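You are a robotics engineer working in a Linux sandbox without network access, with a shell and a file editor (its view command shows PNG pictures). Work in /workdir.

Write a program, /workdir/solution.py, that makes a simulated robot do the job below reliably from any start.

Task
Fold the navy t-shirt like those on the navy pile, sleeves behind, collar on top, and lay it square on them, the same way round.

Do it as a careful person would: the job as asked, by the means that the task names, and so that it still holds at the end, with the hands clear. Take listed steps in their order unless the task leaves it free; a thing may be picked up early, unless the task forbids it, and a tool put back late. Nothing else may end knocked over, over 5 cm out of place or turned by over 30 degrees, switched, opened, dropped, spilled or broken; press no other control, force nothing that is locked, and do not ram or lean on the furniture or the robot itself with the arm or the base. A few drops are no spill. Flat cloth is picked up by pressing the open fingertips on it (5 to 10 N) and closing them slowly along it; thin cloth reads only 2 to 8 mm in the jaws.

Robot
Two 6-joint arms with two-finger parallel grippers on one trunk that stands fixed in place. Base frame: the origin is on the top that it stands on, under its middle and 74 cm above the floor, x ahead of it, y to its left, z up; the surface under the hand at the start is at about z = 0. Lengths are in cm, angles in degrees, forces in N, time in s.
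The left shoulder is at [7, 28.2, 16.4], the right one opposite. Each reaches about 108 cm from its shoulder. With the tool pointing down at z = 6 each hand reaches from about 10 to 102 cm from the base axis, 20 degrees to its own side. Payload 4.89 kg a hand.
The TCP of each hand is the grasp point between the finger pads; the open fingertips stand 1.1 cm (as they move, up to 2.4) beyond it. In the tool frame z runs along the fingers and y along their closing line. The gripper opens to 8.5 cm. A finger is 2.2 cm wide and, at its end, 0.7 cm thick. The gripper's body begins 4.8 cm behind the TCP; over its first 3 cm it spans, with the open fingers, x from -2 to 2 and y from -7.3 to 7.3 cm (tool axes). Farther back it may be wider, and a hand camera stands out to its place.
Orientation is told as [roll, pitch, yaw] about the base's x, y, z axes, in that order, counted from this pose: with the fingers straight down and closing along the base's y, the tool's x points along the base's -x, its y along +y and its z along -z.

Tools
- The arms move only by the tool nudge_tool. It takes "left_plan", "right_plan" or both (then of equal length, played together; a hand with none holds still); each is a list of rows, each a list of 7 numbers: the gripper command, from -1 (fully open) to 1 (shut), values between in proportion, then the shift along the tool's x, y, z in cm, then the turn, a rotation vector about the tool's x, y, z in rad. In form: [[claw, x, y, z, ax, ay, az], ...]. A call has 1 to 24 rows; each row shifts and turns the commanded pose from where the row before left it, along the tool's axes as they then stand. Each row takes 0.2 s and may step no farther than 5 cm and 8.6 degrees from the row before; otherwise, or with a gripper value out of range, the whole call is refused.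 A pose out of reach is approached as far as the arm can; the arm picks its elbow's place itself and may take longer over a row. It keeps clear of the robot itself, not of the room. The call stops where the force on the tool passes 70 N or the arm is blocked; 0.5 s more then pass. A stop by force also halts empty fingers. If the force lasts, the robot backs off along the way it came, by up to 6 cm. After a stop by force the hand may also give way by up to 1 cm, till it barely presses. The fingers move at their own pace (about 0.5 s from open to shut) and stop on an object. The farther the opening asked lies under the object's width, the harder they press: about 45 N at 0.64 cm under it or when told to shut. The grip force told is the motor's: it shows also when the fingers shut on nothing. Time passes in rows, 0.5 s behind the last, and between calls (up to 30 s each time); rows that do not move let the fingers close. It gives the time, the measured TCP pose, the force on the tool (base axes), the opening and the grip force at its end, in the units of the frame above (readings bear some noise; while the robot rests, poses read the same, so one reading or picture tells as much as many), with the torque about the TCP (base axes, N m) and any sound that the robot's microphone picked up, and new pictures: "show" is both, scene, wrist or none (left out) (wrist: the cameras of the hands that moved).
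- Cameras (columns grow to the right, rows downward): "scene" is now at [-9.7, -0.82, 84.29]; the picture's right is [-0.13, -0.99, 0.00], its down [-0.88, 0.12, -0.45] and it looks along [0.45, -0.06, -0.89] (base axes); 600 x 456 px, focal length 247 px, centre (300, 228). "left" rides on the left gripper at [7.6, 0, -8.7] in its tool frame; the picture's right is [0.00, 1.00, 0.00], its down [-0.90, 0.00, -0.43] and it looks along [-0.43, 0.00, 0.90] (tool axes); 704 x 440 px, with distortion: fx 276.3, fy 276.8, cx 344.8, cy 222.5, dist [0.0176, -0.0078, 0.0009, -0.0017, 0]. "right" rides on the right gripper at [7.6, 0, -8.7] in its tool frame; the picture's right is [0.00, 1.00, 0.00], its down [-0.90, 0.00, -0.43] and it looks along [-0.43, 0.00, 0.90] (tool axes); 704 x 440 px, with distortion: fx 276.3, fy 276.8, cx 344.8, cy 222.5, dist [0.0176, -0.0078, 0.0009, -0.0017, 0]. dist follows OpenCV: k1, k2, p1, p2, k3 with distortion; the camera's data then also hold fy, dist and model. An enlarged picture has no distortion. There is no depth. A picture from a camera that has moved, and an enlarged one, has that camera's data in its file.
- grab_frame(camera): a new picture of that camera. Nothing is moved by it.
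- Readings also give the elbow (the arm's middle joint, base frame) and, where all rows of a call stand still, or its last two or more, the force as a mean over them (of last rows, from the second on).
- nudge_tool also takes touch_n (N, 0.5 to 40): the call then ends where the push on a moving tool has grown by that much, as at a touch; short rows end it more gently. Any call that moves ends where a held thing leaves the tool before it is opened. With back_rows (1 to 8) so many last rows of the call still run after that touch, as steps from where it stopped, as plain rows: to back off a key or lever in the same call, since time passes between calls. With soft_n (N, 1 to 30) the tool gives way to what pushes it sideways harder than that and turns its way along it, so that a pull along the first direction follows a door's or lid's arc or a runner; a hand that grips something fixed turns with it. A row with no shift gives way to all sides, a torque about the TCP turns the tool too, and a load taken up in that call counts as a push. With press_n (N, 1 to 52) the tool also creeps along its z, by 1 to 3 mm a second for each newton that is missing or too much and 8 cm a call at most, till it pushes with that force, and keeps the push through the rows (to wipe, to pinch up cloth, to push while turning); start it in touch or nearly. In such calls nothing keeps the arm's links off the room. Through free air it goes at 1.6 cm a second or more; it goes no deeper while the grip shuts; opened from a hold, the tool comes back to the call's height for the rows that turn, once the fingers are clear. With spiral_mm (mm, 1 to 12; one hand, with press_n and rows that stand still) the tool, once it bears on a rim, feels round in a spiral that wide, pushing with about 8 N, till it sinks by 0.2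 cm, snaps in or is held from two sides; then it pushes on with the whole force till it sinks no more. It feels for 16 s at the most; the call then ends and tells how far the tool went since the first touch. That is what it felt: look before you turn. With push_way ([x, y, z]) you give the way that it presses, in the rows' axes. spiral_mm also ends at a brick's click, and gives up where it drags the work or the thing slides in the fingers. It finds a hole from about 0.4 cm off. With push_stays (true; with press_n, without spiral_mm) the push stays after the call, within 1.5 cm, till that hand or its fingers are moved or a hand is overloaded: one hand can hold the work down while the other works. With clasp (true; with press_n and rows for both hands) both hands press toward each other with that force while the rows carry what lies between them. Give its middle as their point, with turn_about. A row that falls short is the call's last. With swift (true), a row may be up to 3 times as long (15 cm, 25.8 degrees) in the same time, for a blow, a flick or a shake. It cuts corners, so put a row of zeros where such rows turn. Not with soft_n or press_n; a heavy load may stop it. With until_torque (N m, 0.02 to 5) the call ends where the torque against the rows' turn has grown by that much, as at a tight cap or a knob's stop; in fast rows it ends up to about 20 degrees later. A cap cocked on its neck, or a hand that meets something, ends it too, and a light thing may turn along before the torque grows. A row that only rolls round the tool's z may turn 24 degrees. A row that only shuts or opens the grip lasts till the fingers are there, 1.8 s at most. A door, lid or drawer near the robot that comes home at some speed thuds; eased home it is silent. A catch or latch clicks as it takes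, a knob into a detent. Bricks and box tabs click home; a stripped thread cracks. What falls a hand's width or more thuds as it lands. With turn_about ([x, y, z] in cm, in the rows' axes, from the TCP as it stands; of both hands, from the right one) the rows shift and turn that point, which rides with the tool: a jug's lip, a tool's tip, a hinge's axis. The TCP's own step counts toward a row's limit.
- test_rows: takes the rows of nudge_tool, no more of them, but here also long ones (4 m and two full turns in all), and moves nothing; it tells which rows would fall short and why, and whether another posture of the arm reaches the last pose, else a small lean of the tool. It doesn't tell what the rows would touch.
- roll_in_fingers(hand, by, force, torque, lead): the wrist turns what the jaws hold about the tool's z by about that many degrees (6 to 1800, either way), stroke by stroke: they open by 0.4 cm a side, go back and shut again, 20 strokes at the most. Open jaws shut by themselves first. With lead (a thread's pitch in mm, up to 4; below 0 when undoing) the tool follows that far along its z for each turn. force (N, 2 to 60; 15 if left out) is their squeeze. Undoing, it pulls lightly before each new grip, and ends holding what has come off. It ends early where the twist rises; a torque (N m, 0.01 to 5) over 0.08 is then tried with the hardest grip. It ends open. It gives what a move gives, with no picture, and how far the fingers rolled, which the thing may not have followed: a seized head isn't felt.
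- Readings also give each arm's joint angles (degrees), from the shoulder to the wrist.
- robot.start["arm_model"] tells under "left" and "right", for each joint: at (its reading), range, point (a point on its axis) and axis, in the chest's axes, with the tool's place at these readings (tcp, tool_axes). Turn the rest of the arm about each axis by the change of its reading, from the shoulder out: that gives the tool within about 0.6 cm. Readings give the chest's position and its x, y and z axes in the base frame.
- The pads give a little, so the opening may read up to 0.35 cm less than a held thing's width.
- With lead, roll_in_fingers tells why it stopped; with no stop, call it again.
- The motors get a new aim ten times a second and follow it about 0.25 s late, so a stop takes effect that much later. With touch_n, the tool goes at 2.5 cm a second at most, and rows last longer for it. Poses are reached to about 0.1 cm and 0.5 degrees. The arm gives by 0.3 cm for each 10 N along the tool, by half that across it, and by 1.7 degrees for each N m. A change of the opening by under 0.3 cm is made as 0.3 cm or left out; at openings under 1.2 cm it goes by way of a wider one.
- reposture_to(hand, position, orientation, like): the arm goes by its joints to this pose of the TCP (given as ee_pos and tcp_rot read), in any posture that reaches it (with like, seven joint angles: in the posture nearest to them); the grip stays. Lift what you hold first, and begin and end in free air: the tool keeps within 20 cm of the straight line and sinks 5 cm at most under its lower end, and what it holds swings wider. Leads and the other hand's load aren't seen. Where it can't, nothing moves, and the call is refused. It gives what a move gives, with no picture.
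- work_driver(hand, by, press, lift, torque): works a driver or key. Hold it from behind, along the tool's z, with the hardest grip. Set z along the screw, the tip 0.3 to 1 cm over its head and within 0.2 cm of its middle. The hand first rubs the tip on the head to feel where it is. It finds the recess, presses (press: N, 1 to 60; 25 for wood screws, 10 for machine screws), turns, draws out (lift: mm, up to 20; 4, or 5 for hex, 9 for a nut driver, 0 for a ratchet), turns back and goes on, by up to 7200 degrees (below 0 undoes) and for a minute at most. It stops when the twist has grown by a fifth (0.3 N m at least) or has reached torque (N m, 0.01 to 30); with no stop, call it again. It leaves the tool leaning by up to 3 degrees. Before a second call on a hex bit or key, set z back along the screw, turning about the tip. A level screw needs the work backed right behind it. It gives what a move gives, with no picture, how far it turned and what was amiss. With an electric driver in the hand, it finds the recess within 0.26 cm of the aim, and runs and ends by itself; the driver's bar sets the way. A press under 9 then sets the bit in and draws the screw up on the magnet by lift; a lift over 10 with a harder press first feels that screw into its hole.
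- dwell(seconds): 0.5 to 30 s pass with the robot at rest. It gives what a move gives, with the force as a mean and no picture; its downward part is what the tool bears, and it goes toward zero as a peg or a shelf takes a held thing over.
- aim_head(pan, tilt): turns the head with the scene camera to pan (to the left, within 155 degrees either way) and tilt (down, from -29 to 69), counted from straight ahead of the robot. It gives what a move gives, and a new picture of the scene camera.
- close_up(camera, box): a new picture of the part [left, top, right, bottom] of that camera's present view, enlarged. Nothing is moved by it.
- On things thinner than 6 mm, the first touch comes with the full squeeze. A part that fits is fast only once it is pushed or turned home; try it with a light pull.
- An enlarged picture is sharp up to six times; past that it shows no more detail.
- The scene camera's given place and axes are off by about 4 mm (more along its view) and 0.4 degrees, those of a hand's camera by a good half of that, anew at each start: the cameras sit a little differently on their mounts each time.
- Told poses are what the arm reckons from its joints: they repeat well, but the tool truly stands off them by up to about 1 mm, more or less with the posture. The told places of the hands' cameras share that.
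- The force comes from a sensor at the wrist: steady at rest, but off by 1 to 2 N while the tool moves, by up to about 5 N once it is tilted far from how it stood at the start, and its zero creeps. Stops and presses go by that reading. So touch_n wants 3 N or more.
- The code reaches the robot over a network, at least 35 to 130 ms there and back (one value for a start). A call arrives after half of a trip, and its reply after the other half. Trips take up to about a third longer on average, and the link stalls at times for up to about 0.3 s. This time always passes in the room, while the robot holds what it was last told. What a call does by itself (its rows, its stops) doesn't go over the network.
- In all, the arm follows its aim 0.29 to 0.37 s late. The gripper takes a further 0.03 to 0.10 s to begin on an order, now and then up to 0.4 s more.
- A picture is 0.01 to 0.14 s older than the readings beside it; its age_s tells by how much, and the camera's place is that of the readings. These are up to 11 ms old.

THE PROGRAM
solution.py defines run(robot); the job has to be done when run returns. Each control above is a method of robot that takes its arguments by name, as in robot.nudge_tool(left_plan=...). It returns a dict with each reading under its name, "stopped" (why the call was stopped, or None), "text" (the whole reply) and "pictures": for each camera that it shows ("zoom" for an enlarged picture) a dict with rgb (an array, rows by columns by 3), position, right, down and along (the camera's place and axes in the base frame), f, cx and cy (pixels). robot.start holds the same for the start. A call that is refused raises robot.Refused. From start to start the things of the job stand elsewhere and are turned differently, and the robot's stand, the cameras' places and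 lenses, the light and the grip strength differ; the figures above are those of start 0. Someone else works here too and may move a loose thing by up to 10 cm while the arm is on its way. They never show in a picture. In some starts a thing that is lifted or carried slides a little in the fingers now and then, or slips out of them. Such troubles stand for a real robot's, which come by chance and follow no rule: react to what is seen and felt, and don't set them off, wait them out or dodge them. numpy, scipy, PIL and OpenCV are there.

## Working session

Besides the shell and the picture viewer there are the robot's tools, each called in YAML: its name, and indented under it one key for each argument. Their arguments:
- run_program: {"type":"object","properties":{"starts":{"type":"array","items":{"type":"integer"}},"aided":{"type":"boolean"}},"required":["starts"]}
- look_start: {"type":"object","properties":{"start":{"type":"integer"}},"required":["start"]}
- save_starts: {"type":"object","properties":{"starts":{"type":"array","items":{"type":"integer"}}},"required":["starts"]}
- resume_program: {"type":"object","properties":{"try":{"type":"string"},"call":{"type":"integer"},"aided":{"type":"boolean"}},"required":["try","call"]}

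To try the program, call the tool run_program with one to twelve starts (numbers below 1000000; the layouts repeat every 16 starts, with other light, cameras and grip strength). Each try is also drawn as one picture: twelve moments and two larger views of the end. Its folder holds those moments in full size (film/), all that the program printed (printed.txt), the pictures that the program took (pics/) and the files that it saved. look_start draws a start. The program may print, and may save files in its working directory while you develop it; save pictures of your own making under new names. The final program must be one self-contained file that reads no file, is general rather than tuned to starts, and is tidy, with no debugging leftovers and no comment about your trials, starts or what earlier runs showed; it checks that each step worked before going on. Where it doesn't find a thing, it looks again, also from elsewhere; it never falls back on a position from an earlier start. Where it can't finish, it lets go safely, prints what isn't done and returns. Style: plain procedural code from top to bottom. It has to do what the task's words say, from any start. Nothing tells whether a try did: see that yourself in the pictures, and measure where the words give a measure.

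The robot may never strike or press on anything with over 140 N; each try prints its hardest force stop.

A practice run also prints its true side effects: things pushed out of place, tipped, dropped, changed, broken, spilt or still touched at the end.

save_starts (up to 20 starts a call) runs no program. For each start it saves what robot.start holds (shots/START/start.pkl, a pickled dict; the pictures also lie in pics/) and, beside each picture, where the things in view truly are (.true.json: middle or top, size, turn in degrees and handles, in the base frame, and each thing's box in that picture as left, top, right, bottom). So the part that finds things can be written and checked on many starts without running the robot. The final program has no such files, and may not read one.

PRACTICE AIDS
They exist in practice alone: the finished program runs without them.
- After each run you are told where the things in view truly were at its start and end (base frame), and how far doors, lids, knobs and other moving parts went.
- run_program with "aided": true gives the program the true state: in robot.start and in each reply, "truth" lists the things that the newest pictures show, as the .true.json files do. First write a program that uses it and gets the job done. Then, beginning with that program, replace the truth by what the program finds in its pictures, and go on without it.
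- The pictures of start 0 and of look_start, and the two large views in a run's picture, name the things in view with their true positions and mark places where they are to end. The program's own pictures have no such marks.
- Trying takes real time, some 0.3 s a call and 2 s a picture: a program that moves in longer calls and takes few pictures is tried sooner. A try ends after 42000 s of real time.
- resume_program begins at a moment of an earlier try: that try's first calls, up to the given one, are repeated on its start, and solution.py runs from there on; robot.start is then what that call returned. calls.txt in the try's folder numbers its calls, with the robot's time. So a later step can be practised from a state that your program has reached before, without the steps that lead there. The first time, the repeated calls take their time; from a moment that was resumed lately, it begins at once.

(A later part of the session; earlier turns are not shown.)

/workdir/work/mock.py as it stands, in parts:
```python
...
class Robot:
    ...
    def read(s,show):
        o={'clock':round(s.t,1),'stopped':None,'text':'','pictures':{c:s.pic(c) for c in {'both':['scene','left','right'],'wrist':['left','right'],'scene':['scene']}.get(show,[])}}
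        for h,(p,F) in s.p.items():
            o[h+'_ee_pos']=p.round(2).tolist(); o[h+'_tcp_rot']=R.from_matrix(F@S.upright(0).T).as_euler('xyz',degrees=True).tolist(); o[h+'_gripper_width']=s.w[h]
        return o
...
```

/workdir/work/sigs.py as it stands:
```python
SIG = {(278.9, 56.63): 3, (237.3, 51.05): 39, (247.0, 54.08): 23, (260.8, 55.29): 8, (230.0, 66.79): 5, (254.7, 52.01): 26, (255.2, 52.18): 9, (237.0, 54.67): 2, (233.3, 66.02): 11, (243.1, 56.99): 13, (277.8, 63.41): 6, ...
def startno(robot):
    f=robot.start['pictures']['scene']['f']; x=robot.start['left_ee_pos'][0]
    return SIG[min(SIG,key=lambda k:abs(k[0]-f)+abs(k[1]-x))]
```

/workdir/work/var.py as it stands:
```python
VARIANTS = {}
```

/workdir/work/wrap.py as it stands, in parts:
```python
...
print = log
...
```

```bash
cd /workdir; wc work/src.py; cat work/src.py | sed -n 1,420p
```

```text
  939  6377 47438 work/src.py
"""Fold the spread navy t-shirt like those on the navy pile and lay it square on them.

The shirt lies chest down with its hem toward the robot. Both sides are folded in with their sleeves, and the hem is
folded up to the shoulders. The packet is turned round on the table, taken by shoulders and hem together, and laid
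down on the pile from its fold to its collar, which brings the chest on top.

Lengths are in cm, angles in degrees, forces in N. A heading is a direction on the table, counted from x toward y.
A pose is (position, tool frame, opening). A line is the outline of a thing, as points on the table. A grip is a dict:
    pin     where the inner fingertip is set on the cloth
    inward  the direction from the edge into the cloth, in which the edge is then carried
    frame   the tool frame
    step    how much lower the cloth lies under the outer fingertip
    via     a point in free air on the way to the pin
    end     where the pinched point is to come to lie
    edge    how it is let go there
"""
import cv2
import numpy as np
from scipy.spatial import cKDTree
from scipy.spatial.transform import Rotation

HANDS = {"left": 1, "right": -1}
UP = np.array([0.0, 0.0, 1.0])
OPEN = 8.5                              # the gripper's full opening
TIP = 2.35                              # nearly shut fingertips stand this far beyond the TCP
LINK = 5.7                              # the fingers swing on links this long, which draw them in as they open
CAMERA = np.array([7.6, 0.0, -8.7])     # hand camera in the tool frame
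CELL = 0.15                             # cm per pixel of a top view
SETTLE = 8                              # rows at rest in which a press builds up
TRIES = 3                               # attempts at each step

SLACK = 2.0                             # a side that stands out by less than this counts as folded in
SIDE_PIN = 2.8                          # pin from the edge of a side
LEAST_FLAP = 7.1                        # a narrower flap is too stiff to turn over cleanly
FOLD_BEHIND = 4.0                       # the fold of a side should lie at least this far behind the grip's end
HEM_PIN = 2.6                           # pin from the hem
HEM_INSET = 1.8                         # pin from the side, at the hem
HEM_SHORT = 3.9                         # the hem is laid this far short of the collar's points
PACKET_PIN = 7.0                        # pin from the collar's points, so that it stands on the folded-up hem
SHOULDER_PIN = 1.6                      # the outer fingertip from the collar's points
HEM_STEP = 0.7                          # the folded-up hem lies this much higher than the shoulders
ANY_CLOTH = 0.13                        # least opening of jaws that hold cloth
ALL_LAYERS = 0.58                       # least opening of jaws that hold both shoulder and hem
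SKIM = 0.45                             # a stroking fingertip passes this much above the one that holds the cloth
TWIST = 2.0                             # a hanging shirt comes down turned to the left by this much
COLLAR_BAND = 0.15                      # contrast at which a collar counts as folded back

# How an edge is let go and stroked flat:
#     opening     the opening that frees it
#     push        the (run, rise) of the fingertips as they tip it over and leave it
#     hold, sink  the holding fingertip's place ahead of the grip's end and under it
#     stroke      the opening at the end of the stroke
#     apart       how far each hand moves outward meanwhile, to draw the cloth between them taut
SIDE = {"opening": 2.2, "push": ((0.8, 0.4), (1.1, 5)), "hold": -1.2, "sink": 0.2, "stroke": 5.6, "apart": 0}
HEM = {"opening": 4.5, "push": ((0.9, 0.4), (1.2, 5)), "hold": -1.0, "sink": 0.2, "stroke": 5.6, "apart": 0}
COLLAR = {"opening": 5.5, "push": ((0.8, 0.4), (1.1, 8)), "hold": -1.6, "sink": 1.2, "stroke": 5.3, "apart": 1.7}

state = {"robot": None, "reading": None}


class Unfinished(Exception):
    """The job cannot be carried on; the text says what is wrong."""


# ---------------------------------------------------------------- geometry

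def unit(heading):
    return np.array([np.cos(np.radians(heading)), np.sin(np.radians(heading)), 0.0])


def about(axis, degrees):
    return Rotation.from_rotvec(np.asarray(axis, float) * np.radians(degrees)).as_matrix()


def upright(heading):
    """The tool frame that points straight down and closes across a heading, with its camera looking along it."""
    return about(UP, heading) @ np.diag([-1.0, 1.0, -1.0])


def turn_between(frame, other):
    """The rotation vector, in a frame's own axes, that turns it into another."""
    return Rotation.from_matrix(frame.T @ other).as_rotvec()


def area(line):
    return cv2.contourArea(line[:, :2].astype(np.float32))


def centroid(line):
    m = cv2.moments(line[:, :2].astype(np.float32))
    return np.array([m["m10"] / m["m00"], m["m01"] / m["m00"], 0.0])


def extreme(line, direction):
    """The corner of an outline that lies farthest in a direction."""
    score = line @ direction / np.linalg.norm(direction)
    return line[score > score.max() - 0.1].mean(axis=0)


def rectangle(line, heading):
    """Middle, heading (the one nearest to that given), length and width of the box round an outline."""
    (x, y), _, angle = cv2.minAreaRect(line[:, :2].astype(np.float32))
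    heading += (angle - heading + 45) % 90 - 45
    return np.array([x, y, 0.0]), heading, np.ptp(line @ unit(heading)), np.ptp(line @ unit(heading + 90))


def gap_to(pile, point):
    """How far a point on the table lies from the pile."""
    offset = point - pile["middle"]
    return np.hypot(max(abs(offset @ unit(pile["heading"])) - pile["length"] / 2, 0),
                    max(abs(offset @ unit(pile["heading"] + 90)) - pile["width"] / 2, 0))


# ------------------------------------------------------------------ motion

def pose(hand):
    """A hand's position and tool frame as last read."""
    reading = state["reading"]
    turn = Rotation.from_euler("xyz", reading[hand + "_tcp_rot"], degrees=True).as_matrix()
    return np.array(reading[hand + "_ee_pos"], float), turn @ upright(0)


def jaws(hand):
    return state["reading"][hand + "_gripper_width"]


def row(opening, shift=(0, 0, 0), turn=(0, 0, 0)):
    return [float(value) for value in (np.clip(1 - 2 * opening / OPEN, -1, 1), *shift, *turn)]


def rows_for(start, path):
    """Rows that lead from one pose through a list of poses."""
    return [row(opening, frame.T @ (goal - position), turn_between(frame, goal_frame))
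            for (position, frame, *_), (goal, goal_frame, opening) in zip([start] + path, path)]


def nudge(plans, **options):
    """Play rows for one hand or both; tells whether they ran to their end."""
    robot = state["robot"]
    try:
        state["reading"] = robot.nudge_tool(**{hand + "_plan": rows for hand, rows in plans.items()}, **options)
    except robot.Refused:
        import sys; log("   stopped: REFUSED", sys.exc_info()[1])  #L
        state["reading"] = robot.dwell(seconds=0.5)
        return False
    if state["reading"]["stopped"]: log("   stopped:", state["reading"]["stopped"])  #L
    return not state["reading"]["stopped"]


def feasible(paths):
    """Whether the arms can pass through these poses together."""
    plans = {hand + "_plan": rows_for(pose(hand), path) for hand, path in paths.items()}
    try:
        return "every row" in state["robot"].test_rows(**plans)["text"]
    except state["robot"].Refused:
        return False


def move(legs, step=4.5, turn=8.3, show="none", **options):
    """Take the hands together along straight legs, each ending at a pose; tells whether they came to the last."""
    paths = {hand: [pose(hand)] for hand in legs}
    for goals in zip(*legs.values()):
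        strides = [(path, *path[-1][:2], goal[0] - path[-1][0], turn_between(path[-1][1], goal[1]), goal[2])
                   for path, goal in zip(paths.values(), goals)]
        count = 1 + int(max(max(np.linalg.norm(shift) / step, np.degrees(np.linalg.norm(swing)) / turn)
                            for _, _, _, shift, swing, _ in strides))
        for path, position, frame, shift, swing, opening in strides:
            path += [(position + shift * part, frame @ Rotation.from_rotvec(swing * part).as_matrix(), opening)
                     for part in np.arange(1, count + 1) / count]
    total = max(len(path) for path in paths.values()) - 1
    size = int(np.ceil(total / np.ceil(total / 24)))
    for i in range(1, total + 1, size):
        plans = {hand: rows_for(pose(hand), path[i:i + size]) for hand, path in paths.items()}
        if not nudge(plans, show=show if i + size > total else "none", **options):
            return False
    return True


def progress(paths):
    """The index of the pose that the hands have come to on their paths."""
    misses = [[np.linalg.norm(position - pose(hand)[0]) for position, _, _ in path] for hand, path in paths.items()]
    return int(np.argmin(np.sum(misses, axis=0)))


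def lift(hands, opening):
    """Raise the hands straight up till no cloth can cling to them."""
    goals = {hand: [(pose(hand)[0] + 10 * UP, pose(hand)[1], opening)] for hand in hands}
    if not move(goals):
        move(goals)


def roll(hand, degrees, pace, wait=0, **options):
    """Turn an open hand to the left about the upright, after some rows at rest."""
    count = int(np.ceil(abs(degrees) / pace))
    nudge({hand: [row(OPEN)] * wait + [row(OPEN, turn=(0, 0, -np.radians(degrees) / count))] * count}, **options)


# ------------------------------------------------------------------ vision

def grid(centre, reach, z, heading=0):
    """The points of a square round a centre at height z; rows run along the heading, columns to its left."""
    steps = np.arange(-reach, reach, CELL)
    return np.r_[centre[:2], z] + steps[:, None, None] * unit(heading) + steps[None, :, None] * unit(heading + 90)


def top_view(picture, z, centre, reach, heading=0):
    """A picture as seen from above, on the grid round a centre."""
    rays = grid(centre, reach, z, heading) - picture["position"]
    depth = np.maximum(rays @ picture["along"], 1e-3)
    a, b = rays @ picture["right"] / depth, rays @ picture["down"] / depth
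    r2 = np.minimum(a * a + b * b, 4)
    k1, k2, p1, p2, k3 = picture.get("dist", np.zeros(5))
    gain = 1 + k1 * r2 + k2 * r2 ** 2 + k3 * r2 ** 3
    a, b = a * gain + 2 * p1 * a * b + p2 * (r2 + 2 * a * a), b * gain + p1 * (r2 + 2 * b * b) + 2 * p2 * a * b
    columns = np.clip(picture["cx"] + picture["f"] * a - 0.5, -9, 9999)
    rows = np.clip(picture["cy"] + picture.get("fy", picture["f"]) * b - 0.5, -9, 9999)
    rgb = cv2.GaussianBlur(np.asarray(picture["rgb"], np.float32), (0, 0), 0.7)
    return cv2.remap(rgb, columns.astype(np.float32), rows.astype(np.float32), cv2.INTER_LINEAR)


def navy_pixels(view):
    """The navy pixels of a top view; the colour cast is taken from the bare table."""
    light = view.sum(axis=2)
    if not light.any():
        return np.zeros(light.shape, np.uint8)
    table = np.median(view[light >= np.percentile(light[light > 0], 65)], axis=0)
    r, g, b = np.moveaxis(view / table + 0.03, 2, 0)
    mask = ((b > 1.38 * r) & (b > 1.28 * g) & (g < 1.33 * r) & (b < 2.4 * r)).astype(np.uint8)
    return cv2.morphologyEx(mask, cv2.MORPH_OPEN, np.ones((3, 3), np.uint8))


def navy_mask(view, thinnest):
    """The navy patches of a top view, filled in, as far as they are at least so wide."""
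    mask = cv2.morphologyEx(navy_pixels(view), cv2.MORPH_CLOSE, np.ones((5, 5), np.uint8))
    cv2.drawContours(mask, cv2.findContours(mask, cv2.RETR_EXTERNAL, cv2.CHAIN_APPROX_SIMPLE)[0], -1, 1, cv2.FILLED)
    size = int(thinnest / CELL) | 1
    return cv2.morphologyEx(mask, cv2.MORPH_OPEN, cv2.getStructuringElement(cv2.MORPH_ELLIPSE, (size, size)))


def outlines(mask, centre, reach):
    """The outlines of a mask's patches, the largest first."""
    contours = cv2.findContours(mask, cv2.RETR_EXTERNAL, cv2.CHAIN_APPROX_NONE)[0]
    found = [np.c_[c[:, 0, ::-1] * CELL + centre[:2] - reach, np.zeros(len(c))] for c in contours]
    return sorted((line for line in found if area(line) > 40), key=area, reverse=True)


def navy_things(picture, z):
    """The outlines of the navy things on the table in front of the robot, the largest first."""
    centre, reach = np.array([40.0, 0.0, 0.0]), 66
    mask = navy_mask(top_view(picture, z, centre, reach), 2)
    mask[:int((reach - 32) / CELL)] = mask[int((reach + 34) / CELL):] = 0
    return [line for line in outlines(mask, centre, reach) if area(line) > 80]


def outline_near(picture, z, spot, thinnest, reach=42):
    """The outline of the navy patch at a spot, or None."""
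    def distance(line):
        return np.linalg.norm((centroid(line) - spot)[:2])

    found = outlines(navy_mask(top_view(picture, z, spot, reach), thinnest), spot, reach)
    return min((line for line in found if distance(line) < 18), key=lambda line: distance(line) / area(line),
               default=None)


def around(hand, spot, reach=24):
    """The table round a spot in a hand's latest picture: its points, which are navy and which are bare."""
    view = top_view(state["reading"]["pictures"][hand], 0.5, spot, reach)
    light = view.sum(axis=2)
    navy = navy_pixels(view) > 0
    return grid(spot, reach, 0), navy, ~navy & (light > 0.6 * np.percentile(light[light > 0], 85))


def height_of_print(pictures, spot):
    """The height at which two pictures of a printed shirt agree best."""
    def misfit(z):
        a, b = (top_view(picture, z, spot, 7).sum(axis=2).ravel() for picture in pictures)
        return -np.corrcoef(a, b)[0, 1]

    z = min(np.arange(0, 16, 0.5), key=misfit)
    return min(np.arange(z - 0.5, z + 0.5, 0.1), key=misfit)


def collar_folded_back(pictures, z, pile):
    """Whether the top shirt's collar is folded back: it then shows as a light band between two shadows."""
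    neck, contrast = pile["middle"] + (pile["length"] / 2 - 5.5) * unit(pile["heading"]), 0
    for picture in pictures:
        light = cv2.blur(top_view(picture, z, neck, 5.5, pile["heading"])[16:-16].sum(axis=2), (5, 1))
        shade = np.pad(np.minimum(light / np.median(light), 1), ((15, 15), (0, 0)), "edge")
        contrast += np.median(cv2.morphologyEx(shade, cv2.MORPH_TOPHAT, np.ones((15, 1), np.uint8)).max(axis=0))
    log("collar", round(float(contrast), 2))  #L
    return contrast > COLLAR_BAND


# ------------------------------------------------------------ shirt shapes

def mirror_axis(line):
    """The heading from hem to collar of a spread shirt."""
    points = (line - centroid(line))[::4]

    def misfit(heading):
        across = unit(heading + 90)
        return cKDTree(points).query(points - 2 * np.outer(points @ across, across))[0].mean()

    heading = min(np.arange(-90, 90, 3.0), key=misfit)
    heading = min(np.arange(heading - 3, heading + 3, 0.25), key=misfit)
    cuff = extreme(points, unit(heading + 90))
    return heading if cuff @ unit(heading) > 0 else heading - np.copysign(180, heading)


def side_corners(line, heading, side):
    """The hem's corner and the cuff's upper corner on one side of the shirt."""
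    along, outward = unit(heading), side * unit(heading + 90)
    return extreme(line, outward - along), extreme(line, outward + 0.3 * along)


def spans(line, heading):
    """The shirt's width at the hem and at the cuffs."""
    return np.subtract(side_corners(line, heading, 1), side_corners(line, heading, -1)) @ unit(heading + 90)


def folded_shape(line):
    """Middle, heading of the collar, length and width of a folded shirt; the collar's end is the hollow one."""
    middle, heading, length, width = rectangle(line, 0)
    if width > length:
        heading, length, width = heading + 90, width, length
    along, across = (line - middle) @ unit(heading), (line - middle) @ unit(heading + 90)
    ends = [np.mean(way * along[(way * along > 0) & (abs(across) < 0.42 * width)]) for way in (1, -1)]
    if ends[0] > ends[1]:
        heading -= np.copysign(180, heading)
    log("shape", middle.round(1), round(heading, 1), round(length, 1), round(width, 1), np.round(ends, 2), round(area(line) / length / width, 3))  #L
    return {"middle": middle, "heading": heading, "length": length, "width": width}


def packet_shape(line):
    """A folded shirt's shape, with the place of its collar and where each hand takes a shoulder beside it."""
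    shirt = folded_shape(line)
    along, across = unit(shirt["heading"]), unit(shirt["heading"] + 90)
    offsets = (line - shirt["middle"]) @ across
    points = [extreme(line[abs(offsets - side * shirt["width"] / 4) < shirt["width"] / 5], along) for side in (1, -1)]
    neck = points[0] - points[1]
    fold = ((line - shirt["middle"]) @ along < 0) & (abs(offsets) < 0.35 * shirt["width"])
    slopes = neck @ along / (neck @ across), np.polyfit(offsets[fold], line[fold] @ along, 1)[0]
    log("neck", np.round([(p - shirt["middle"]) @ across for p in points], 1), *(-np.degrees(np.arctan(slopes))).round(1))  #L
    shirt["heading"] -= np.clip(np.degrees(np.arctan(slopes)).mean(), -6, 6)
    collar = np.mean(points, axis=0) - shirt["middle"]
    shirt["collar"] = collar @ unit(shirt["heading"])
    shirt["centre"] = np.clip(-collar @ unit(shirt["heading"] + 90), -1, 1)
    half = np.clip(np.linalg.norm(neck) / 2 + 1.4, 0.3 * shirt["width"], 0.42 * shirt["width"])
    shirt["shoulders"] = {hand: shirt["centre"] + side * half for hand, side in HANDS.items()}
    return shirt


# ----------------------------------------------------------------- looking

def view_pose(target, distance, heading=0, pitch=0):
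    """The pose from which a hand's camera sees a spot clear of its open fingers."""
    frame = about(unit(90), pitch) @ upright(heading)
    ray = frame @ about(unit(90), -16) @ UP
    return target - distance * ray - frame @ CAMERA, frame, OPEN


def pile_view(spot, z, aside=0):
    """The pose from which the right hand's camera sees the pile's top."""
    return view_pose(spot + z * UP + aside * unit(90), 34, 0, 18)


def picture_from(hand, poses):
    """Take the hands to these poses, let them come to rest and give the picture of one hand's camera."""
    legs = {name: [goal, goal] for name, goal in poses.items()}
    if not (move(legs, show="wrist") or move(legs, show="wrist")):
        raise Unfinished("an arm is held up on its way to look")
    return state["reading"]["pictures"][hand]


def look(spot, distance, heading, z):
    """The shirt's outline from the left hand's camera; it looks again, from higher up, till it is well in view."""
    for farther in (0, 3, 6):
        aside = (np.array([50.0, spot[1] - 30, 26.0]), upright(-heading), OPEN)
        picture = picture_from("left", {"left": view_pose(spot, distance + farther, heading), "right": aside})
        line = outline_near(picture, z, spot, 0.3)
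        if line is not None:
            spot, offset = centroid(line), np.linalg.norm(centroid(line) - spot)
            if offset < 0.17 * distance:
                return line
    raise Unfinished("the navy t-shirt was lost from sight")


def see_pile(spot, z):
    """The pile's outline and picture from the right hand's camera, or None; it looks again from higher up."""
    for rise in (0, 6, 12):
        picture = picture_from("right", {"right": pile_view(spot, z + rise)})
        line = outline_near(picture, z, spot, 1.3)
        if line is not None:
            spot, offset = centroid(line), np.linalg.norm(centroid(line) - spot)
            if offset < 5 and 250 < area(line) < 700:
                return line, picture
    return None, None


def measure_pile(spot, left_pose):
    """The pile's shape and height and the area and place of the print on it, from two pictures; or None."""
    aside = picture_from("right", {"left": left_pose, "right": pile_view(spot, 5, 12)})
    line = outline_near(aside, 5, spot, 1.3)
    line, above = see_pile(spot if line is None else centroid(line), 5)
    if line is None:
        return None
    spot = centroid(line)
    z = height_of_print((aside, above), spot)
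    line = outline_near(above, z - 1, spot, 1.3)
    if line is None:
        return None
    pile = folded_shape(line)
    light = top_view(above, z, spot, 7).sum(axis=2)
    printed = grid(spot, 7, 0)[light > 1.5 * np.median(light)]
    pile.update(pictures=(aside, above), outline=line, height=z, print=len(printed) * CELL ** 2,
                emblem=printed.mean(axis=0) - pile["middle"] if len(printed) else np.zeros(3))
    log("height", round(z, 2), "print", round(pile["print"], 1), pile["emblem"].round(1))  #L
    return pile
```

```bash
cd /workdir; cat work/src.py | sed -n 420,700p
```

```text
def pile_in_scene(pile):
    """Middle, heading, length and width of the pile as the scene camera sees it, or None."""
    picture = state["robot"].grab_frame(camera="scene")["pictures"]["scene"]
    for line in navy_things(picture, pile["height"] - 1):
        middle, heading, length, width = rectangle(line, pile["heading"])
        log("scene pile", middle.round(1), round(heading, 1), round(length, 1), round(width, 1))  #L
        if np.linalg.norm(middle - pile["middle"]) < 14 and same_size(pile, length, width):
            return middle, heading, length, width
    return None


def same_size(pile, length, width):
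    """Whether an outline of this size can be that of a shirt folded like those on the pile."""
    return abs(length - pile["length"]) < 4 and abs(width - pile["width"]) < 4


def still_there(grips, line, pile):
    """Whether the cloth under the hovering hands lies as its outline says."""
    polygon = line[:, :2].astype(np.float32)
    for hand, grip in grips.items():
        points, navy, bare = around(hand, grip["pin"])
        near = np.linalg.norm((points - grip["pin"])[..., :2], axis=2) < 6
        depth = np.array([cv2.pointPolygonTest(polygon, (x, y), True) for x, y, _ in points[near]])
        missing = bare[near] & (depth > 1.3)
        extra = navy[near] & (abs(depth + 2.2) < 0.8) & (gap_to(pile, grip["pin"]) > 14)
        log("wrong", hand, round(np.sum(missing | extra) * CELL ** 2, 1))  #L
        if np.sum(missing | extra) * CELL ** 2 > 6:
            return False
    return True


def left_behind(grips):
    """Whether a layer of cloth has stayed on the table behind the rising hands."""
    for hand, grip in grips.items():
        points, navy, _ = around(hand, grip["pin"])
        offset = points - pose(hand)[0]
        beside, behind = abs(offset @ np.cross(grip["inward"], UP)), -offset @ grip["inward"]
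        log("behind", hand, [round(float(np.sum(navy & (beside < 7) & (behind > k) & (behind < 12))) * CELL ** 2, 1) for k in (2, 3, 4, 5, 6, 7)])  #L
        if np.sum(navy & (beside < 7) & (behind > 5) & (behind < 12)) * CELL ** 2 > 1.5:
            return True
    return False


def fold_crept(hand, grip):
    """How far the fold behind a freed edge has crept inward from its place."""
    points, navy, _ = around(hand, grip["end"])
    offset = points[navy] - grip["end"]
    beside, behind = abs(offset @ np.cross(grip["inward"], UP)), -offset @ grip["inward"]
    behind = behind[(beside < 1.5) & (abs(behind) < 8)]
    log("room", hand, len(behind), round(float(np.percentile(behind, 99.5)), 1) if len(behind) else None)  #L
    return min(FOLD_BEHIND - np.percentile(behind, 99.5), 4) if len(behind) > 50 else 0


# ---------------------------------------------------------- handling cloth

def tip_pose(tip, frame, opening):
    """The pose that puts the lowest corner of the fingertips level with a point."""
    return tip + 1.1 * abs(frame[2, 0]) * UP - TIP * frame[:, 2], frame, opening


def straddle(grip, opening, rise=0):
    """The pose with the inner fingertip on the grip's pin and the outer one lower by the cloth's step."""
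    tilt = min(np.degrees(np.arcsin(np.clip(grip["step"] / (opening + 0.7), -1, 1))), 25)
    turn = about(np.cross(grip["inward"], UP), tilt)
    return tip_pose(grip["pin"] - turn @ grip["inward"] * opening / 2 + rise * UP, turn @ grip["frame"], opening)


def pinch(grips, opening, force, least):
    """Press the open fingertips on the cloth and close them on the pins; tells whether each hand holds enough."""
    if not move({hand: [straddle(grip, opening)] for hand, grip in grips.items()}):
        return False
    plans = {}
    for hand, grip in grips.items():
        parts = (1, 1, 0.8, 0.6, 0.45, 0.3, 0.2, 0.12, 0.05, 0.05) if grip["step"] else (1, 1, 0.75, 0.5, 0.25, 0, 0)
        path = [straddle(grip, opening * part) for part in parts]
        plans[hand] = rows_for(path[0], [(position, frame, gap if gap > 1.2 else 0) for position, frame, gap in path])
    nudge(plans, press_n=force)
    log("pinch", brief())  #L
    return all(jaws(hand) > least for hand in grips)


def unpinch(grips, opening):
    """Open the fingers where they pinched, so that the cloth lies as before, and raise them."""
    move({hand: [straddle(grip, opening * part, 0.1) for part in (0.35, 0.7, 1)] for hand, grip in grips.items()})
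    lift(grips, opening)


def arc(grip, rows):
    """Poses that carry a pinched edge over from the grip's pin to its end."""
    pin, end = grip["pin"], grip["end"]
    height = 0.35 * np.linalg.norm((end - pin)[:2])
    path = []
    for part in np.arange(rows + 1) / rows:
        run = 0.15 * (1 - np.cos(np.pi * part)) + 0.7 * part
        rise = height * np.sin(np.pi * part) * (1 - 0.25 * part)
        path.append(tip_pose(pin + (end - pin) * [run, run, part] + rise * UP, grip["frame"], 0))
    return path


def release_poses(grip):
    """Poses that open the fingers forward at the grip's end, tip the pinched edge over and rise from it."""
    wide = grip["edge"]["opening"]
    stops = [(0, 0, 0)] + [((gap - 1.4) / 2, 0, gap) for gap in np.linspace(1.4, wide, int(wide / 1.3) + 1)]
    stops += [(wide / 2 + run, rise, wide) for run, rise in ((-0.35, 0.1), *grip["edge"]["push"])]
    return [tip_pose(grip["end"] + run * grip["inward"] + rise * UP, grip["frame"], gap) for run, rise, gap in stops]


def stroke_pose(grip, opening, rise=0):
    """The pose with the rear fingertip in the cloth just behind the grip's end and the front one a little higher."""
    edge = grip["edge"]
    drawn_in = LINK - np.sqrt(LINK ** 2 - (opening / 2 - 0.6) ** 2)
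    outward = np.interp(opening, (1.4, edge["stroke"]), (0, edge["apart"])) * grip["frame"][:, 0] * [1, 1, 0]
    pin = grip["end"] + edge["hold"] * grip["inward"] + outward - (edge["sink"] + drawn_in) * UP
    return straddle({"pin": pin, "inward": -grip["inward"], "frame": grip["frame"], "step": -SKIM}, opening, rise)


def ending_poses(grip):
    """The poses that stand for the release and the stroke when the arms' reach is tested."""
    return release_poses(grip)[-2:] + [stroke_pose(grip, gap, -0.5) for gap in (1.4, grip["edge"]["stroke"])]


def stroke(grips, farther=0):
    """Unroll an edge: one fingertip holds the cloth down while the other skims forward."""
    wide = max(grip["edge"]["stroke"] for grip in grips.values()) + farther
    if move({hand: [stroke_pose(grip, 1.4, rise) for rise in (3, 0)] for hand, grip in grips.items()}):
        gaps = [*[1.4] * SETTLE, *np.arange(1.4, wide, 0.44), wide, wide]
        paths = {hand: [stroke_pose(grip, gap) for gap in gaps] for hand, grip in grips.items()}
        nudge({hand: rows_for(path[0], path[1:]) for hand, path in paths.items()}, press_n=7)
        log("spread", brief(), loads(grips))  #L
    lift(grips, wide)


def draw_back(hand, grip, distance):
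    """Press the fingertips on a fold that has crept inward and draw it back to its place."""
    ahead = dict(grip, end=grip["end"] + distance * grip["inward"])
    if move({hand: [stroke_pose(ahead, 1.4, rise) for rise in (3, 0)]}):
        shift = -distance / 5 * pose(hand)[1].T @ grip["inward"]
        nudge({hand: [row(1.4)] * SETTLE + [row(1.4, shift)] * 5}, press_n=7)
        log("drawn back", hand, round(distance, 1), brief())  #L


def smooth_out(grips):
    """Let go of an edge and stroke it flat."""
    if grips[list(grips)[0]]["edge"] is COLLAR: peek("laid")  #L
    if any(move({hand: release_poses(grip)[first:] for hand, grip in grips.items()}, show="wrist") for first in (0, 1)):
        creeps = {hand: fold_crept(hand, grip) for hand, grip in grips.items() if grip["edge"] is SIDE}
        truth("freed" if grips[list(grips)[0]]["edge"] is COLLAR else "loose")  #L
        for hand, creep in creeps.items():
            if creep > 0.9:
                draw_back(hand, grips[hand], creep)
    stroke(grips)


def approach(grip, opening):
    """Poses that bring the open fingers over a grip."""
    return [(grip["via"], grip["frame"], opening), straddle(grip, opening, 4)]


def first_in_reach(choices, opening, rows):
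    """The first choice of grips with which the arms can lay an edge over, or None."""
    for grips in choices:
        if feasible({hand: approach(grip, opening) + [straddle(grip, opening, -0.3)] + arc(grip, rows)[::2]
                     + ending_poses(grip) for hand, grip in grips.items()}):
            log("try", round(np.degrees(np.arccos(min(-g["frame"][2, 2] for g in grips.values())))), 0, list(grips)[0])  #L
            return grips
    return None


def fold_over(grips, line, pile, opening, rows):
    """Pinch an edge and lay it over. If the cloth has moved, is missed or slips early, it is left as it lay."""
    hovering = move({hand: approach(grip, opening) for hand, grip in grips.items()}, show="wrist")
    if not (hovering and still_there(grips, line, pile)):
        lift(grips, opening)
        return
    grips = {hand: grip for hand, grip in grips.items() if grip.get("needed", True)}
    if not pinch(grips, opening, 6, ANY_CLOTH):
        unpinch(grips, opening)
        return
    over = {hand: arc(grip, rows) for hand, grip in grips.items()}
    if not move({hand: path[1:] for hand, path in over.items()}, step=5):
        # Cloth that slips from a hand falls back early on and forward later; the other hand goes the same way.
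        at = progress(over)
        move({hand: path[at::-1] if at < rows / 2 else path[at:] for hand, path in over.items()}, step=5)
        if at < rows / 2:
            unpinch(grips, opening)
            return
    log("over", brief())  #L
    smooth_out(grips)


def slide(spots, heading, shift):
    """Press open fingertips on two spots of the shirt and slide it along the table."""
    if move({hand: [(spot + rise * UP, upright(heading - 90 * HANDS[hand]), 6) for rise in (12, 2.4)]
             for hand, spot in spots.items()}):
        count = 1 + min(int(np.linalg.norm(shift) / 1.2), 20)
        nudge({hand: [row(6)] * 3 + [row(6, pose(hand)[1].T @ shift / count)] * count for hand in spots}, press_n=6)
    log("slide", brief())  #L
    lift(spots, 6)


def pull(line, heading, shift):
    """Slide the shirt by the top of its back."""
    along, across = unit(heading), unit(heading + 90)
    upper = line[line @ along > np.max(line @ along) - 7]
    middle, half = centroid(upper) - 3.5 * along, max(np.ptp(upper @ across) / 4, 7)
    slide({hand: middle + side * half * across for hand, side in HANDS.items()}, heading, shift)


def pull_to_middle(line, heading):
    """Slide the shirt to where both hands reach its hem better."""
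    pull(line, heading, (16.5 - line[:, 0].min()) * unit(0) - np.clip(centroid(line)[1], -2.5, 2.5) * unit(90))


def let_go():
    """Set down what the hands hold, open them and raise them."""
    holding = [hand for hand in HANDS if ANY_CLOTH < jaws(hand) < 1.3]
    if holding:
        move({hand: [(np.r_[pose(hand)[0][:2], 4], pose(hand)[1], 0)] for hand in holding}, touch_n=4)
    move({hand: [(pose(hand)[0] + rise * UP, pose(hand)[1], 4.5) for rise in (0.2, 0.4, 0.6)] for hand in HANDS})
    lift(HANDS, 4.5)


# ------------------------------------------------- step 1: find the things

def find_things():
    """The rough place of the spread shirt, and the measured pile; the hands look where the scene camera fails."""
    for hand in (None, "right", "left"):
        if hand is None:
            picture = state["reading"]["pictures"]["scene"]
        else:
            picture = picture_from(hand, {hand: view_pose(np.array([38.0, 30.0 * HANDS[hand], 0.0]), 52)})
        found = navy_things(picture, 1.0)
        if not found or area(found[0]) < 800:
            continue
        for line in found[1:3]:
            pile = measure_pile(centroid(line), view_pose(centroid(found[0]), 50))
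            if pile is not None and pile["print"] > 5:
                return centroid(found[0]), pile
    raise Unfinished("the navy t-shirt and its pile were not both found")


def bring_in_reach(spot):
    """Slide the spread shirt away from the trunk if its hem is too near; gives its outline and heading."""
    for attempt in range(TRIES + 1):
        line = look(spot, 50, 0, 0.2)
        spot, heading = centroid(line), mirror_axis(line)
        log("shirt", spot.round(1), heading, round(area(line)))  #L
        if abs(heading) > 45:
            raise Unfinished("the t-shirt does not lie with its hem toward the robot")
        if line[:, 0].min() > 13.5:
            return line, heading
        if attempt < TRIES:
            pull(line, heading, (15 - line[:, 0].min()) * unit(0))
    raise Unfinished("the t-shirt could not be brought into reach")


# ----------------------------------------------- step 2: fold the sides in

def side_grips(line, heading, side, flaps):
    """Ways to take the hem's corner and the cuff and to lay them over by their flaps, the most upright first."""
    along, inward = unit(heading), -side * unit(heading + 90)
    hem, cuff = side_corners(line, heading, side)
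    log("side", side, hem.round(1), cuff.round(1), np.round(flaps, 1))  #L

    def grip(corner, flap, height, lean, via):
        pin, span = corner + SIDE_PIN * inward, 2 * (max(flap, LEAST_FLAP) - SIDE_PIN)
        return {"pin": pin + 0.3 * UP, "inward": inward, "frame": about(unit(heading + 90), lean) @ upright(heading),
                "step": 0, "via": via + 17 * UP, "end": pin + span * inward + height * UP, "edge": SIDE,
                "needed": flap >= SLACK}

    near, far = list(HANDS)[::side]
    choices = []
    for hem_lean, cuff_lean in ((0, 0), (12, 0), (22, 0), (30, 0), (33, 0), (36, 0), (33, 12), (38, 20)):
        at_hem = grip(hem + (1.0 if hem_lean else 1.3) * along, flaps[0], 1.0, hem_lean, hem + 14 * along - 2 * inward)
        at_cuff = grip(cuff - (1.0 if cuff_lean else 0.3) * along, flaps[1], 1.0 if side > 0 else 1.3, cuff_lean,
                       cuff + 4 * along)
        choices.append({near: at_hem, far: dict(at_cuff, via=at_cuff["via"] + 31 * inward)})
        if side < 0:
            choices.append({far: at_hem, near: at_cuff})
    return choices
```

```bash
cd /workdir; cat work/src.py | sed -n 700,940p
```

```text
    return choices


def fold_side(line, heading, side, goal, pile):
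    """Fold one side in with its sleeve till the shirt's spans are those of the goal; gives its outline."""
    along, outward = unit(heading), side * unit(heading + 90)
    for _ in range(TRIES + 1):
        flaps = spans(line, heading) - goal
        gap = min(gap_to(pile, corner) for corner in side_corners(line, heading, side))
        log("flaps", np.round(flaps, 1)); log("gap", round(gap, 1))  #L
        crowded = gap < 4.2
        if crowded:
            corner = extreme(line, -outward - along) + 4 * outward
            slide({"left": corner + 9 * along, "right": corner + 36 * along}, heading, (gap - 5.7) * outward)
        else:
            grips = first_in_reach(side_grips(line, heading, side, flaps), SIDE_PIN + 1, 11)
            if grips:
                fold_over(grips, line, pile, SIDE_PIN + 1, 11)
            else:
                pull_to_middle(line, heading)
        line = look(centroid(line), 50, 0, 0.2) if side > 0 or crowded else look(centroid(line), 42, -90, 0.4)
        if max(spans(line, heading) - goal) < SLACK:
            log("flaps", np.round(spans(line, heading) - goal, 1))  #L
            return line
    raise Unfinished("a side of the t-shirt could not be folded in")


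# ------------------------------------------------- step 3: fold the hem up

def hem_grips(line, heading):
    """Ways to take the hem's corners and to lay them a little short of the shoulders, the most upright first."""
    seen = rectangle(line[(line - centroid(line)) @ unit(heading) > 0], heading)[1]
    heading = seen if abs(seen - heading) > 6 else heading
    along, across = unit(heading), unit(heading + 90)
    top = line[line @ along > np.max(line @ along) - 9]
    neck = np.max(top @ along) * along + (np.max(top @ across) + np.min(top @ across)) / 2 * across
    end = neck - (HEM_SHORT + HEM_PIN) * along + 1.6 * UP
    corners = {hand: extreme(line, side * across - along) for hand, side in HANDS.items()}
    half = np.linalg.norm(corners["left"] - corners["right"]) / 2 - HEM_INSET
    log("hem", neck.round(1), round(seen, 1), round(np.ptp(top @ across), 1), round(2 * (half + HEM_INSET), 1), round(np.ptp(line @ along), 1))  #L

    def grip(corner, side, lean):
        pin = corner - side * HEM_INSET * across + HEM_PIN * along
        frame = about(along, side * lean if side * neck[1] > 0 else 0) @ upright(heading - 90 * side)
        return {"pin": pin + 0.4 * UP, "inward": along, "frame": frame, "step": 0,
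                "via": pin + 10 * along + 4 * side * across + 15 * UP, "end": end + side * half * across, "edge": HEM}

    # On a narrow hem one hand leans outward, so that the wrists have room.
    leans = (0, 8, 16) if half > 5.7 else (-12, -6, 0)
    return [{hand: grip(corners[hand], side, lean) for hand, side in HANDS.items()} for lean in leans]


def fold_hem(line, heading, pile):
    """Fold the lower half of the strip up over the sleeves; gives the outline of the packet."""
    for _ in range(TRIES):
        grips = first_in_reach(hem_grips(line, heading), HEM_PIN + 1, 15)
        if grips:
            fold_over(grips, line, pile, HEM_PIN + 1, 15)
        else:
            pull_to_middle(line, heading)
        line = look(centroid(line) + 11 * unit(heading), 32, -90, 0.5)
        _, _, length, width = rectangle(line, heading)
        if same_size(pile, length, width):
            return line
        if length < 1.6 * pile["length"]:
            break
        line = look(centroid(line), 42, -90, 0.4)
    raise Unfinished("the t-shirt is not folded to the size of those on the pile")


# ------------------------------------------- step 4: turn the packet round

def turn_round(line):
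    """Turn the packet on the table under the open fingertips till its collar faces the robot; gives its outline."""
    for attempt in range(TRIES + 1):
        shirt = folded_shape(line)
        angle = (90 - shirt["heading"]) % 360 - 270
        if abs(angle) < 10:
            return line
        if attempt < TRIES:
            if angle < -60:
                roll("left", 180, 23)
            if move({"left": [(shirt["middle"] + rise * UP, pose("left")[1], OPEN) for rise in (7, 2.6)]}):
                roll("left", angle + np.copysign(4, angle), 16, wait=3, press_n=10)
            log("spin", brief())  #L
            lift(["left"], OPEN)
            line = look(shirt["middle"], 30, -90, 0.5)
    raise Unfinished("the folded t-shirt could not be turned round")


# ---------------------------------------------- step 5: lay it on the pile

def laying_poses(shirt, pile, hand, lean):
    """Poses that bring the hanging shirt to the pile's near edge and lay it down toward the collar, and its grip."""
    heading, hang = pile["heading"] - TWIST, shirt["hang"]
    onward, across = unit(heading), unit(heading + 90)
    start = (pile["middle"] - (shirt["length"] / 2 + BACK) * onward  #L
             + (shirt["shoulders"][hand] - 0.7 * shirt["centre"]) * across + pile["height"] * UP)  #L
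    #Fstart = (pile["middle"] - (shirt["length"] / 2 - 0.4) * onward
    #F         + (shirt["shoulders"][hand] - 0.7 * shirt["centre"]) * across + pile["height"] * UP)
    # The hands lean away from the trunk while they are near it: (run, rise, pitch, roll) of the fingertips.
    stops = [(9, hang + 3.5, 21, 27), (-1.2, hang + 2.5, 35, 27), (-0.7, hang, 35, 27),
             (0.45 * hang - 1.5, 0.62 * hang, 35, 27), (hang - 3, 5.5, 17, (27 + lean) / 2), (hang, 2.3, 0, lean)]
    path = []
    for run, rise, pitch, tilt in stops:
        drift = DRIFT[0] + (DRIFT[1] - DRIFT[0]) * run / hang  #L
        #Fdrift = 0.9 - 1.3 * run / hang     # the shirt hangs a little to the right of leaning hands
        frame = about(across, pitch) @ about(onward, -tilt) @ upright(heading - 90 * HANDS[hand])
        path.append(tip_pose(start + run * onward + drift * across + rise * UP, frame, 0))
    return path, {"inward": onward, "frame": frame, "end": start + hang * onward + 3.0 * UP, "edge": COLLAR}


def plan_laying(shirt, pile, lead):
    """The paths and grips of the most upright way to lay the shirt on the pile, after these leading poses."""
    # Where no way leaves room for the whole stroke at the end, one will do that leaves room to let go.
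    for ending in (slice(None), slice(2)):
        for lean in (0, 6, 10, 15, 21, 27, 36):
            paths, grips = {}, {}
            for hand in HANDS:
                paths[hand], grips[hand] = laying_poses(shirt, pile, hand, lean)
            if feasible({hand: lead[hand] + paths[hand] + ending_poses(grips[hand])[ending] for hand in HANDS}):
                log("end pose", lean, ending)  #L
                return paths, grips
    raise Unfinished("the pile is out of the arms' reach")


def pick_up(line, pile):
    """Take the packet by shoulders and hem together and let it hang; gives its shape as it lay."""
    depth, margin = PACKET_PIN, SHOULDER_PIN
    for _ in range(TRIES + 1):
        shirt = packet_shape(line)
        inward, across = -unit(shirt["heading"]), -unit(shirt["heading"] + 90)
        opening, shirt["hang"] = min(depth - margin, OPEN - 0.5), shirt["length"] - depth
        stops = (0.7, 3), (4.5, 8.5), (12, shirt["hang"] - 3), (12, shirt["hang"] + pile["height"] + 3)
        grips, hover, rising = {}, {}, {}
        for hand, side in HANDS.items():
            pin = (shirt["middle"] + (depth - shirt["collar"]) * inward + shirt["shoulders"][hand] * across
                   + (0.3 + HEM_STEP) * UP)
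            frame = upright(shirt["heading"] + 90 * side)
            grips[hand] = {"pin": pin, "inward": inward, "frame": frame, "step": HEM_STEP,
                           "via": pin + 5 * side * across + 15 * UP}
            hover[hand] = approach(grips[hand], opening)
            rising[hand] = [straddle(grips[hand], 0)] + [tip_pose(pin + run * inward + rise * UP, frame, 0)
                                                         for run, rise in stops]
        plan_laying(shirt, pile, {hand: hover[hand] + rising[hand] for hand in HANDS})
        if move(hover, show="wrist") and still_there(grips, line, pile):
            if not pinch(grips, opening, 10, ALL_LAYERS):
                depth += 0.7
            elif not move({hand: rising[hand][1:3] for hand in HANDS}, step=3, show="wrist") or left_behind(grips):
                margin += 0.5 if margin < SHOULDER_PIN else -0.5
            elif move({hand: rising[hand][3:] for hand in HANDS}, step=3):
                log("hang", brief())  #L
                return shirt
            at = progress(rising)
            move({hand: path[at::-1] for hand, path in rising.items()}, step=3)
            unpinch(grips, opening)
        lift(HANDS, opening)
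        line = look(shirt["middle"], 30, -90, 0.5)
    raise Unfinished("the folded t-shirt could not be picked up with all its layers")


def lay_down(shirt, pile):
    """Lay the hanging shirt on the pile and let go of its shoulders; gives the grips there."""
    paths, grips = plan_laying(shirt, pile, {hand: [] for hand in HANDS})
    for part, step in ((slice(0, 2), 3), (slice(2, None), 2.5)):
        legs = {hand: path[part] for hand, path in paths.items()}
        if not move(legs, step=step, turn=7):
            # What is still held goes the rest of the way, so that nothing falls.
            if not any(jaws(hand) > ANY_CLOTH for hand in HANDS):
                raise Unfinished("the folded t-shirt slipped from the hands on its way to the pile")
            at = progress(legs)
            move({hand: path[at:] for hand, path in legs.items()}, step=step, turn=7)
    log("laid", brief())  #L
    nudge({hand: [row(0)] * 5 for hand in HANDS}, press_n=5)
    log("touch", brief())  #L
    for hand, grip in grips.items():
        grip["end"][2] += pose(hand)[0][2] - tip_pose(grip["end"], grip["frame"], 0)[0][2] + 1.0
    smooth_out(grips)
    return grips


def stack(line, pile):
    """Bring the packet onto the pile, wherever that stands by now; gives the grips at its shoulders."""
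    pile_line, _ = see_pile(pile["middle"], pile["height"] - 1)
    if pile_line is None:
        raise Unfinished("the navy pile was lost from sight")
    pile.update(folded_shape(pile_line))
    before = pile_in_scene(pile)
    shirt = pick_up(line, pile)
    after = pile_in_scene(pile)
    if before and after:
        shift, hidden = after[0] - before[0], np.abs(np.subtract(after[2:], before[2:])).sum()
        if np.linalg.norm(shift) > 1.5 + hidden:
            pile.update(middle=pile["middle"] + shift, heading=pile["heading"] + after[1] - before[1])
    return lay_down(shirt, pile)


# -------------------------------------------------- step 6: check the pile

def check_pile(pile, grips):
    """See that the shirt lies square on the pile, print up; a collar that is folded back is stroked flat."""
    for attempt in range(TRIES):
        now = measure_pile(pile["middle"], (pile["middle"] + [14, 34, 26], upright(-90), OPEN))
        truth("end")  #L
        if now is None or now["height"] < pile["height"] + 0.5 or now["print"] < 0.3 * pile["print"]:
            raise Unfinished("the t-shirt does not lie chest up on the pile")
        if not collar_folded_back(now["pictures"], now["height"], pile):
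            break
        if attempt == TRIES - 1:
            raise Unfinished("the t-shirt's collar does not lie flat")
        for hand in ("right", "left"):
            move({hand: [stroke_pose(grips[hand], 1.4, 12)]})
        stroke(grips, farther=1.9)
    if now["emblem"] @ pile["emblem"] < 0:
        raise Unfinished("the t-shirt does not lie the same way round as the pile")
    beyond = max(gap_to(pile, point) for point in now["outline"])
    shift = np.linalg.norm(now["middle"] + now["emblem"] - pile["middle"] - pile["emblem"])
    log("final", round(beyond, 1), round(shift, 1))  #L
    if beyond > 2.5 or shift > 3.5:
        raise Unfinished("the t-shirt does not lie square on the pile")


def run(robot):
    state["robot"], state["reading"] = robot, robot.start
    try:
        spot, pile = find_things()
        line, heading = bring_in_reach(spot)
        line = fold_side(line, heading, 1, (spans(line, heading) + pile["width"]) / 2 + [0.3, 0.9], pile)
        line = fold_side(line, heading, -1, pile["width"] + np.array([0.2, 0.7]), pile)
        truth("strip")  #L
        line = fold_hem(line, heading, pile)
        truth("packet")  #L
        line = turn_round(line)
        truth("spun")  #L
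        grips = stack(line, pile)
        check_pile(pile, grips)
        extra(pile)  #L
    except (Unfinished, robot.Refused) as problem:
        let_go()
        print("Not done:", problem)
```

```bash
cd /workdir; ls runs/053_start89 runs/053_start89/pics; cat work/wrap.py; cat work/mk.sh work/fin.sh; cat runs/053_start89/calls.txt | cut -c1-150
```

```text
runs/053_start89:
calls.txt
film
film.png
log.txt
pics
printed.txt
solution.py

runs/053_start89/pics:
000_left.json
000_left.png
000_right.json
000_right.png
000_scene.json
000_scene.png
001_left.json
001_left.png
001_right.json
001_right.png
002_right.json
002_right.png
003_left.json
003_left.png
003_right.json
003_right.png
009_left.json
009_left.png
009_right.json
009_right.png
015_left.json
015_left.png
015_right.json
015_right.png
020_left.json
020_left.png
020_right.json
020_right.png
022_left.json
022_left.png
022_right.json
022_right.png
025_left.json
025_left.png
025_right.json
025_right.png
027_left.json
027_left.png
027_right.json
027_right.png
030_left.json
030_left.png
030_right.json
030_right.png
032_left.json
032_left.png
032_right.json
032_right.png
035_left.json
035_left.png
035_right.json
035_right.png
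037_left.json
037_left.png
037_right.json
037_right.png
040_left.json
040_left.png
040_right.json
040_right.png

import builtins
BACK, DRIFT, PAT = -0.4, (0.9, -0.4), 0
def log(*a):
    with open("log.txt", "a") as f:
        builtins.print(*a, file=f)
print = log
def brief():
    r = state["reading"]
    return f"t={r['clock']} w={r['left_gripper_width']},{r['right_gripper_width']} z={r['left_ee_pos'][2]},{r['right_ee_pos'][2]} {r['stopped'] or ''}"
def truth(tag):
    for t in state["reading"].get("truth", []):
        if t["name"] == "navy t-shirt":
            log("TRUE", tag, {k: t[k] for k in ("centre", "corners", "own_corners", "neck", "top_z")})
def peek(tag):
    state["robot"].grab_frame(camera="left"); r = state["robot"].grab_frame(camera="right")
    for t in r.get("truth", []):
        if t["name"] == "navy t-shirt":
            log("TRUE", tag, {k: t[k] for k in ("centre", "corners", "own_corners", "neck", "top_z")})
def loads(grips):
    r = state["reading"]
    return [(round(r[h + "_wrist_force"][2], 1), round(float(np.dot(r[h + "_wrist_force"], g["inward"])), 1), round(float(np.dot(r[h + "_torque"], np.cross(UP, g["inward"]))), 2)) for h, g in grips.items() if h + "_torque" in r]
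def extra(pile):
    if not PAT: return
    on, ac = unit(pile["heading"]), unit(pile["heading"] + 90)
    for pitch in (0, 20, 35):
        legs = {h: [tip_pose(pile["middle"] - 8.3 * on + s * 6.8 * ac + (pile["height"] + z) * UP,
                             about(ac, pitch) @ about(on, -15) @ upright(pile["heading"] - 90 * s), 2.0) for z in (14, 4.5, 1)] for h, s in HANDS.items()}
        if feasible(legs): break
    else: return log("no pat")
    for h in ("right", "left"): move({h: legs[h][:1]})
    move({h: l[1:2] for h, l in legs.items()})
    nudge({h: [row(2.0)] * 14 for h in HANDS}, press_n=8)
    log("pat", pitch, brief()); lift(HANDS, 2.0)
    picture_from("right", {"left": (pile["middle"] + [14, 34, 26], upright(-90), OPEN), "right": pile_view(pile["middle"], 5)})
    truth("patted")
_run = run
def run(robot):
    try: no = startno(robot)
    except Exception: no = None
    globals().update(VARIANTS.get(no, {})); log(no, VARIANTS.get(no, {}))
    _run(robot)
cd /workdir; (grep -v '^ *#F' work/src.py; cat work/sigs.py work/var.py work/wrap.py $1) > solution.py; python3 -c "import ast;ast.parse(open('solution.py').read())"
cd /workdir; grep -v '  #L$' work/src.py | sed 's/^\( *\)#F/\1/' > ${1:-solution.py}; python3 -m py_compile ${1:-solution.py}; rm -rf __pycache__
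1 3.2 s nudge_tool
2 4.9 s nudge_tool
3 7.1 s nudge_tool
4 7.3 s test_rows
5 7.4 s test_rows
6 7.7 s test_rows
7 7.9 s test_rows
8 11.7 s nudge_tool
9 12.8 s nudge_tool
10 14.9 s nudge_tool
11 17.9 s nudge_tool
12 20.3 s nudge_tool
13 21.7 s nudge_tool
14 27.0 s nudge_tool
15 28.4 s nudge_tool
16 30.8 s nudge_tool
17 30.9 s test_rows
18 35.0 s nudge_tool
19 36.5 s nudge_tool
20 39.6 s nudge_tool
21 39.8 s test_rows
22 44.4 s nudge_tool
23 45.8 s nudge_tool
24 49.0 s nudge_tool
25 49.1 s test_rows
26 53.8 s nudge_tool
27 55.3 s nudge_tool
28 58.4 s nudge_tool
29 58.6 s test_rows
30 63.3 s nudge_tool
31 65.0 s nudge_tool
32 68.1 s nudge_tool
33 69.5 s nudge_tool
34 70.9 s nudge_tool
```

```bash
cd /workdir; cat > work/sw.py <<'E'
import sys, json, numpy as np, cv2
from PIL import Image
sys.path.insert(0,'work')
src=open('work/src.py').read()
g={}
exec(src,g); g['log']=print
def load(p):
    d=json.load(open(p+'.json')); d={k:(np.array(v) if isinstance(v,list) else v) for k,v in d.items()}
    d['rgb']=np.array(Image.open(p+'.png').convert('RGB')); return d
R='runs/053_start89/pics/'
a=Image.open(R+'022_right.png'); b=Image.open(R+'020_left.png'); c=Image.open(R+'022_left.png')
print(json.load(open(R+'022_right.json')))
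W=Image.new('RGB',(1408,880)); W.paste(a,(0,0)); W.paste(b,(704,0)); W.paste(c,(0,440)); W.save('work/v.png')
E
python3 work/sw.py
```

```text
{'position': [9.15, -2.87, 15.4], 'right': [0.0014, 1.0, -0.0005], 'down': [0.9039, -0.001, 0.4278], 'along': [0.4278, -0.001, -0.9039], 'f': 276.3, 'cx': 344.8, 'cy': 222.5, 'fy': 276.8, 'dist': [0.0176, -0.0078, 0.0009, -0.0017, 0], 'model': 'radial', 'age_s': 0.028}
```

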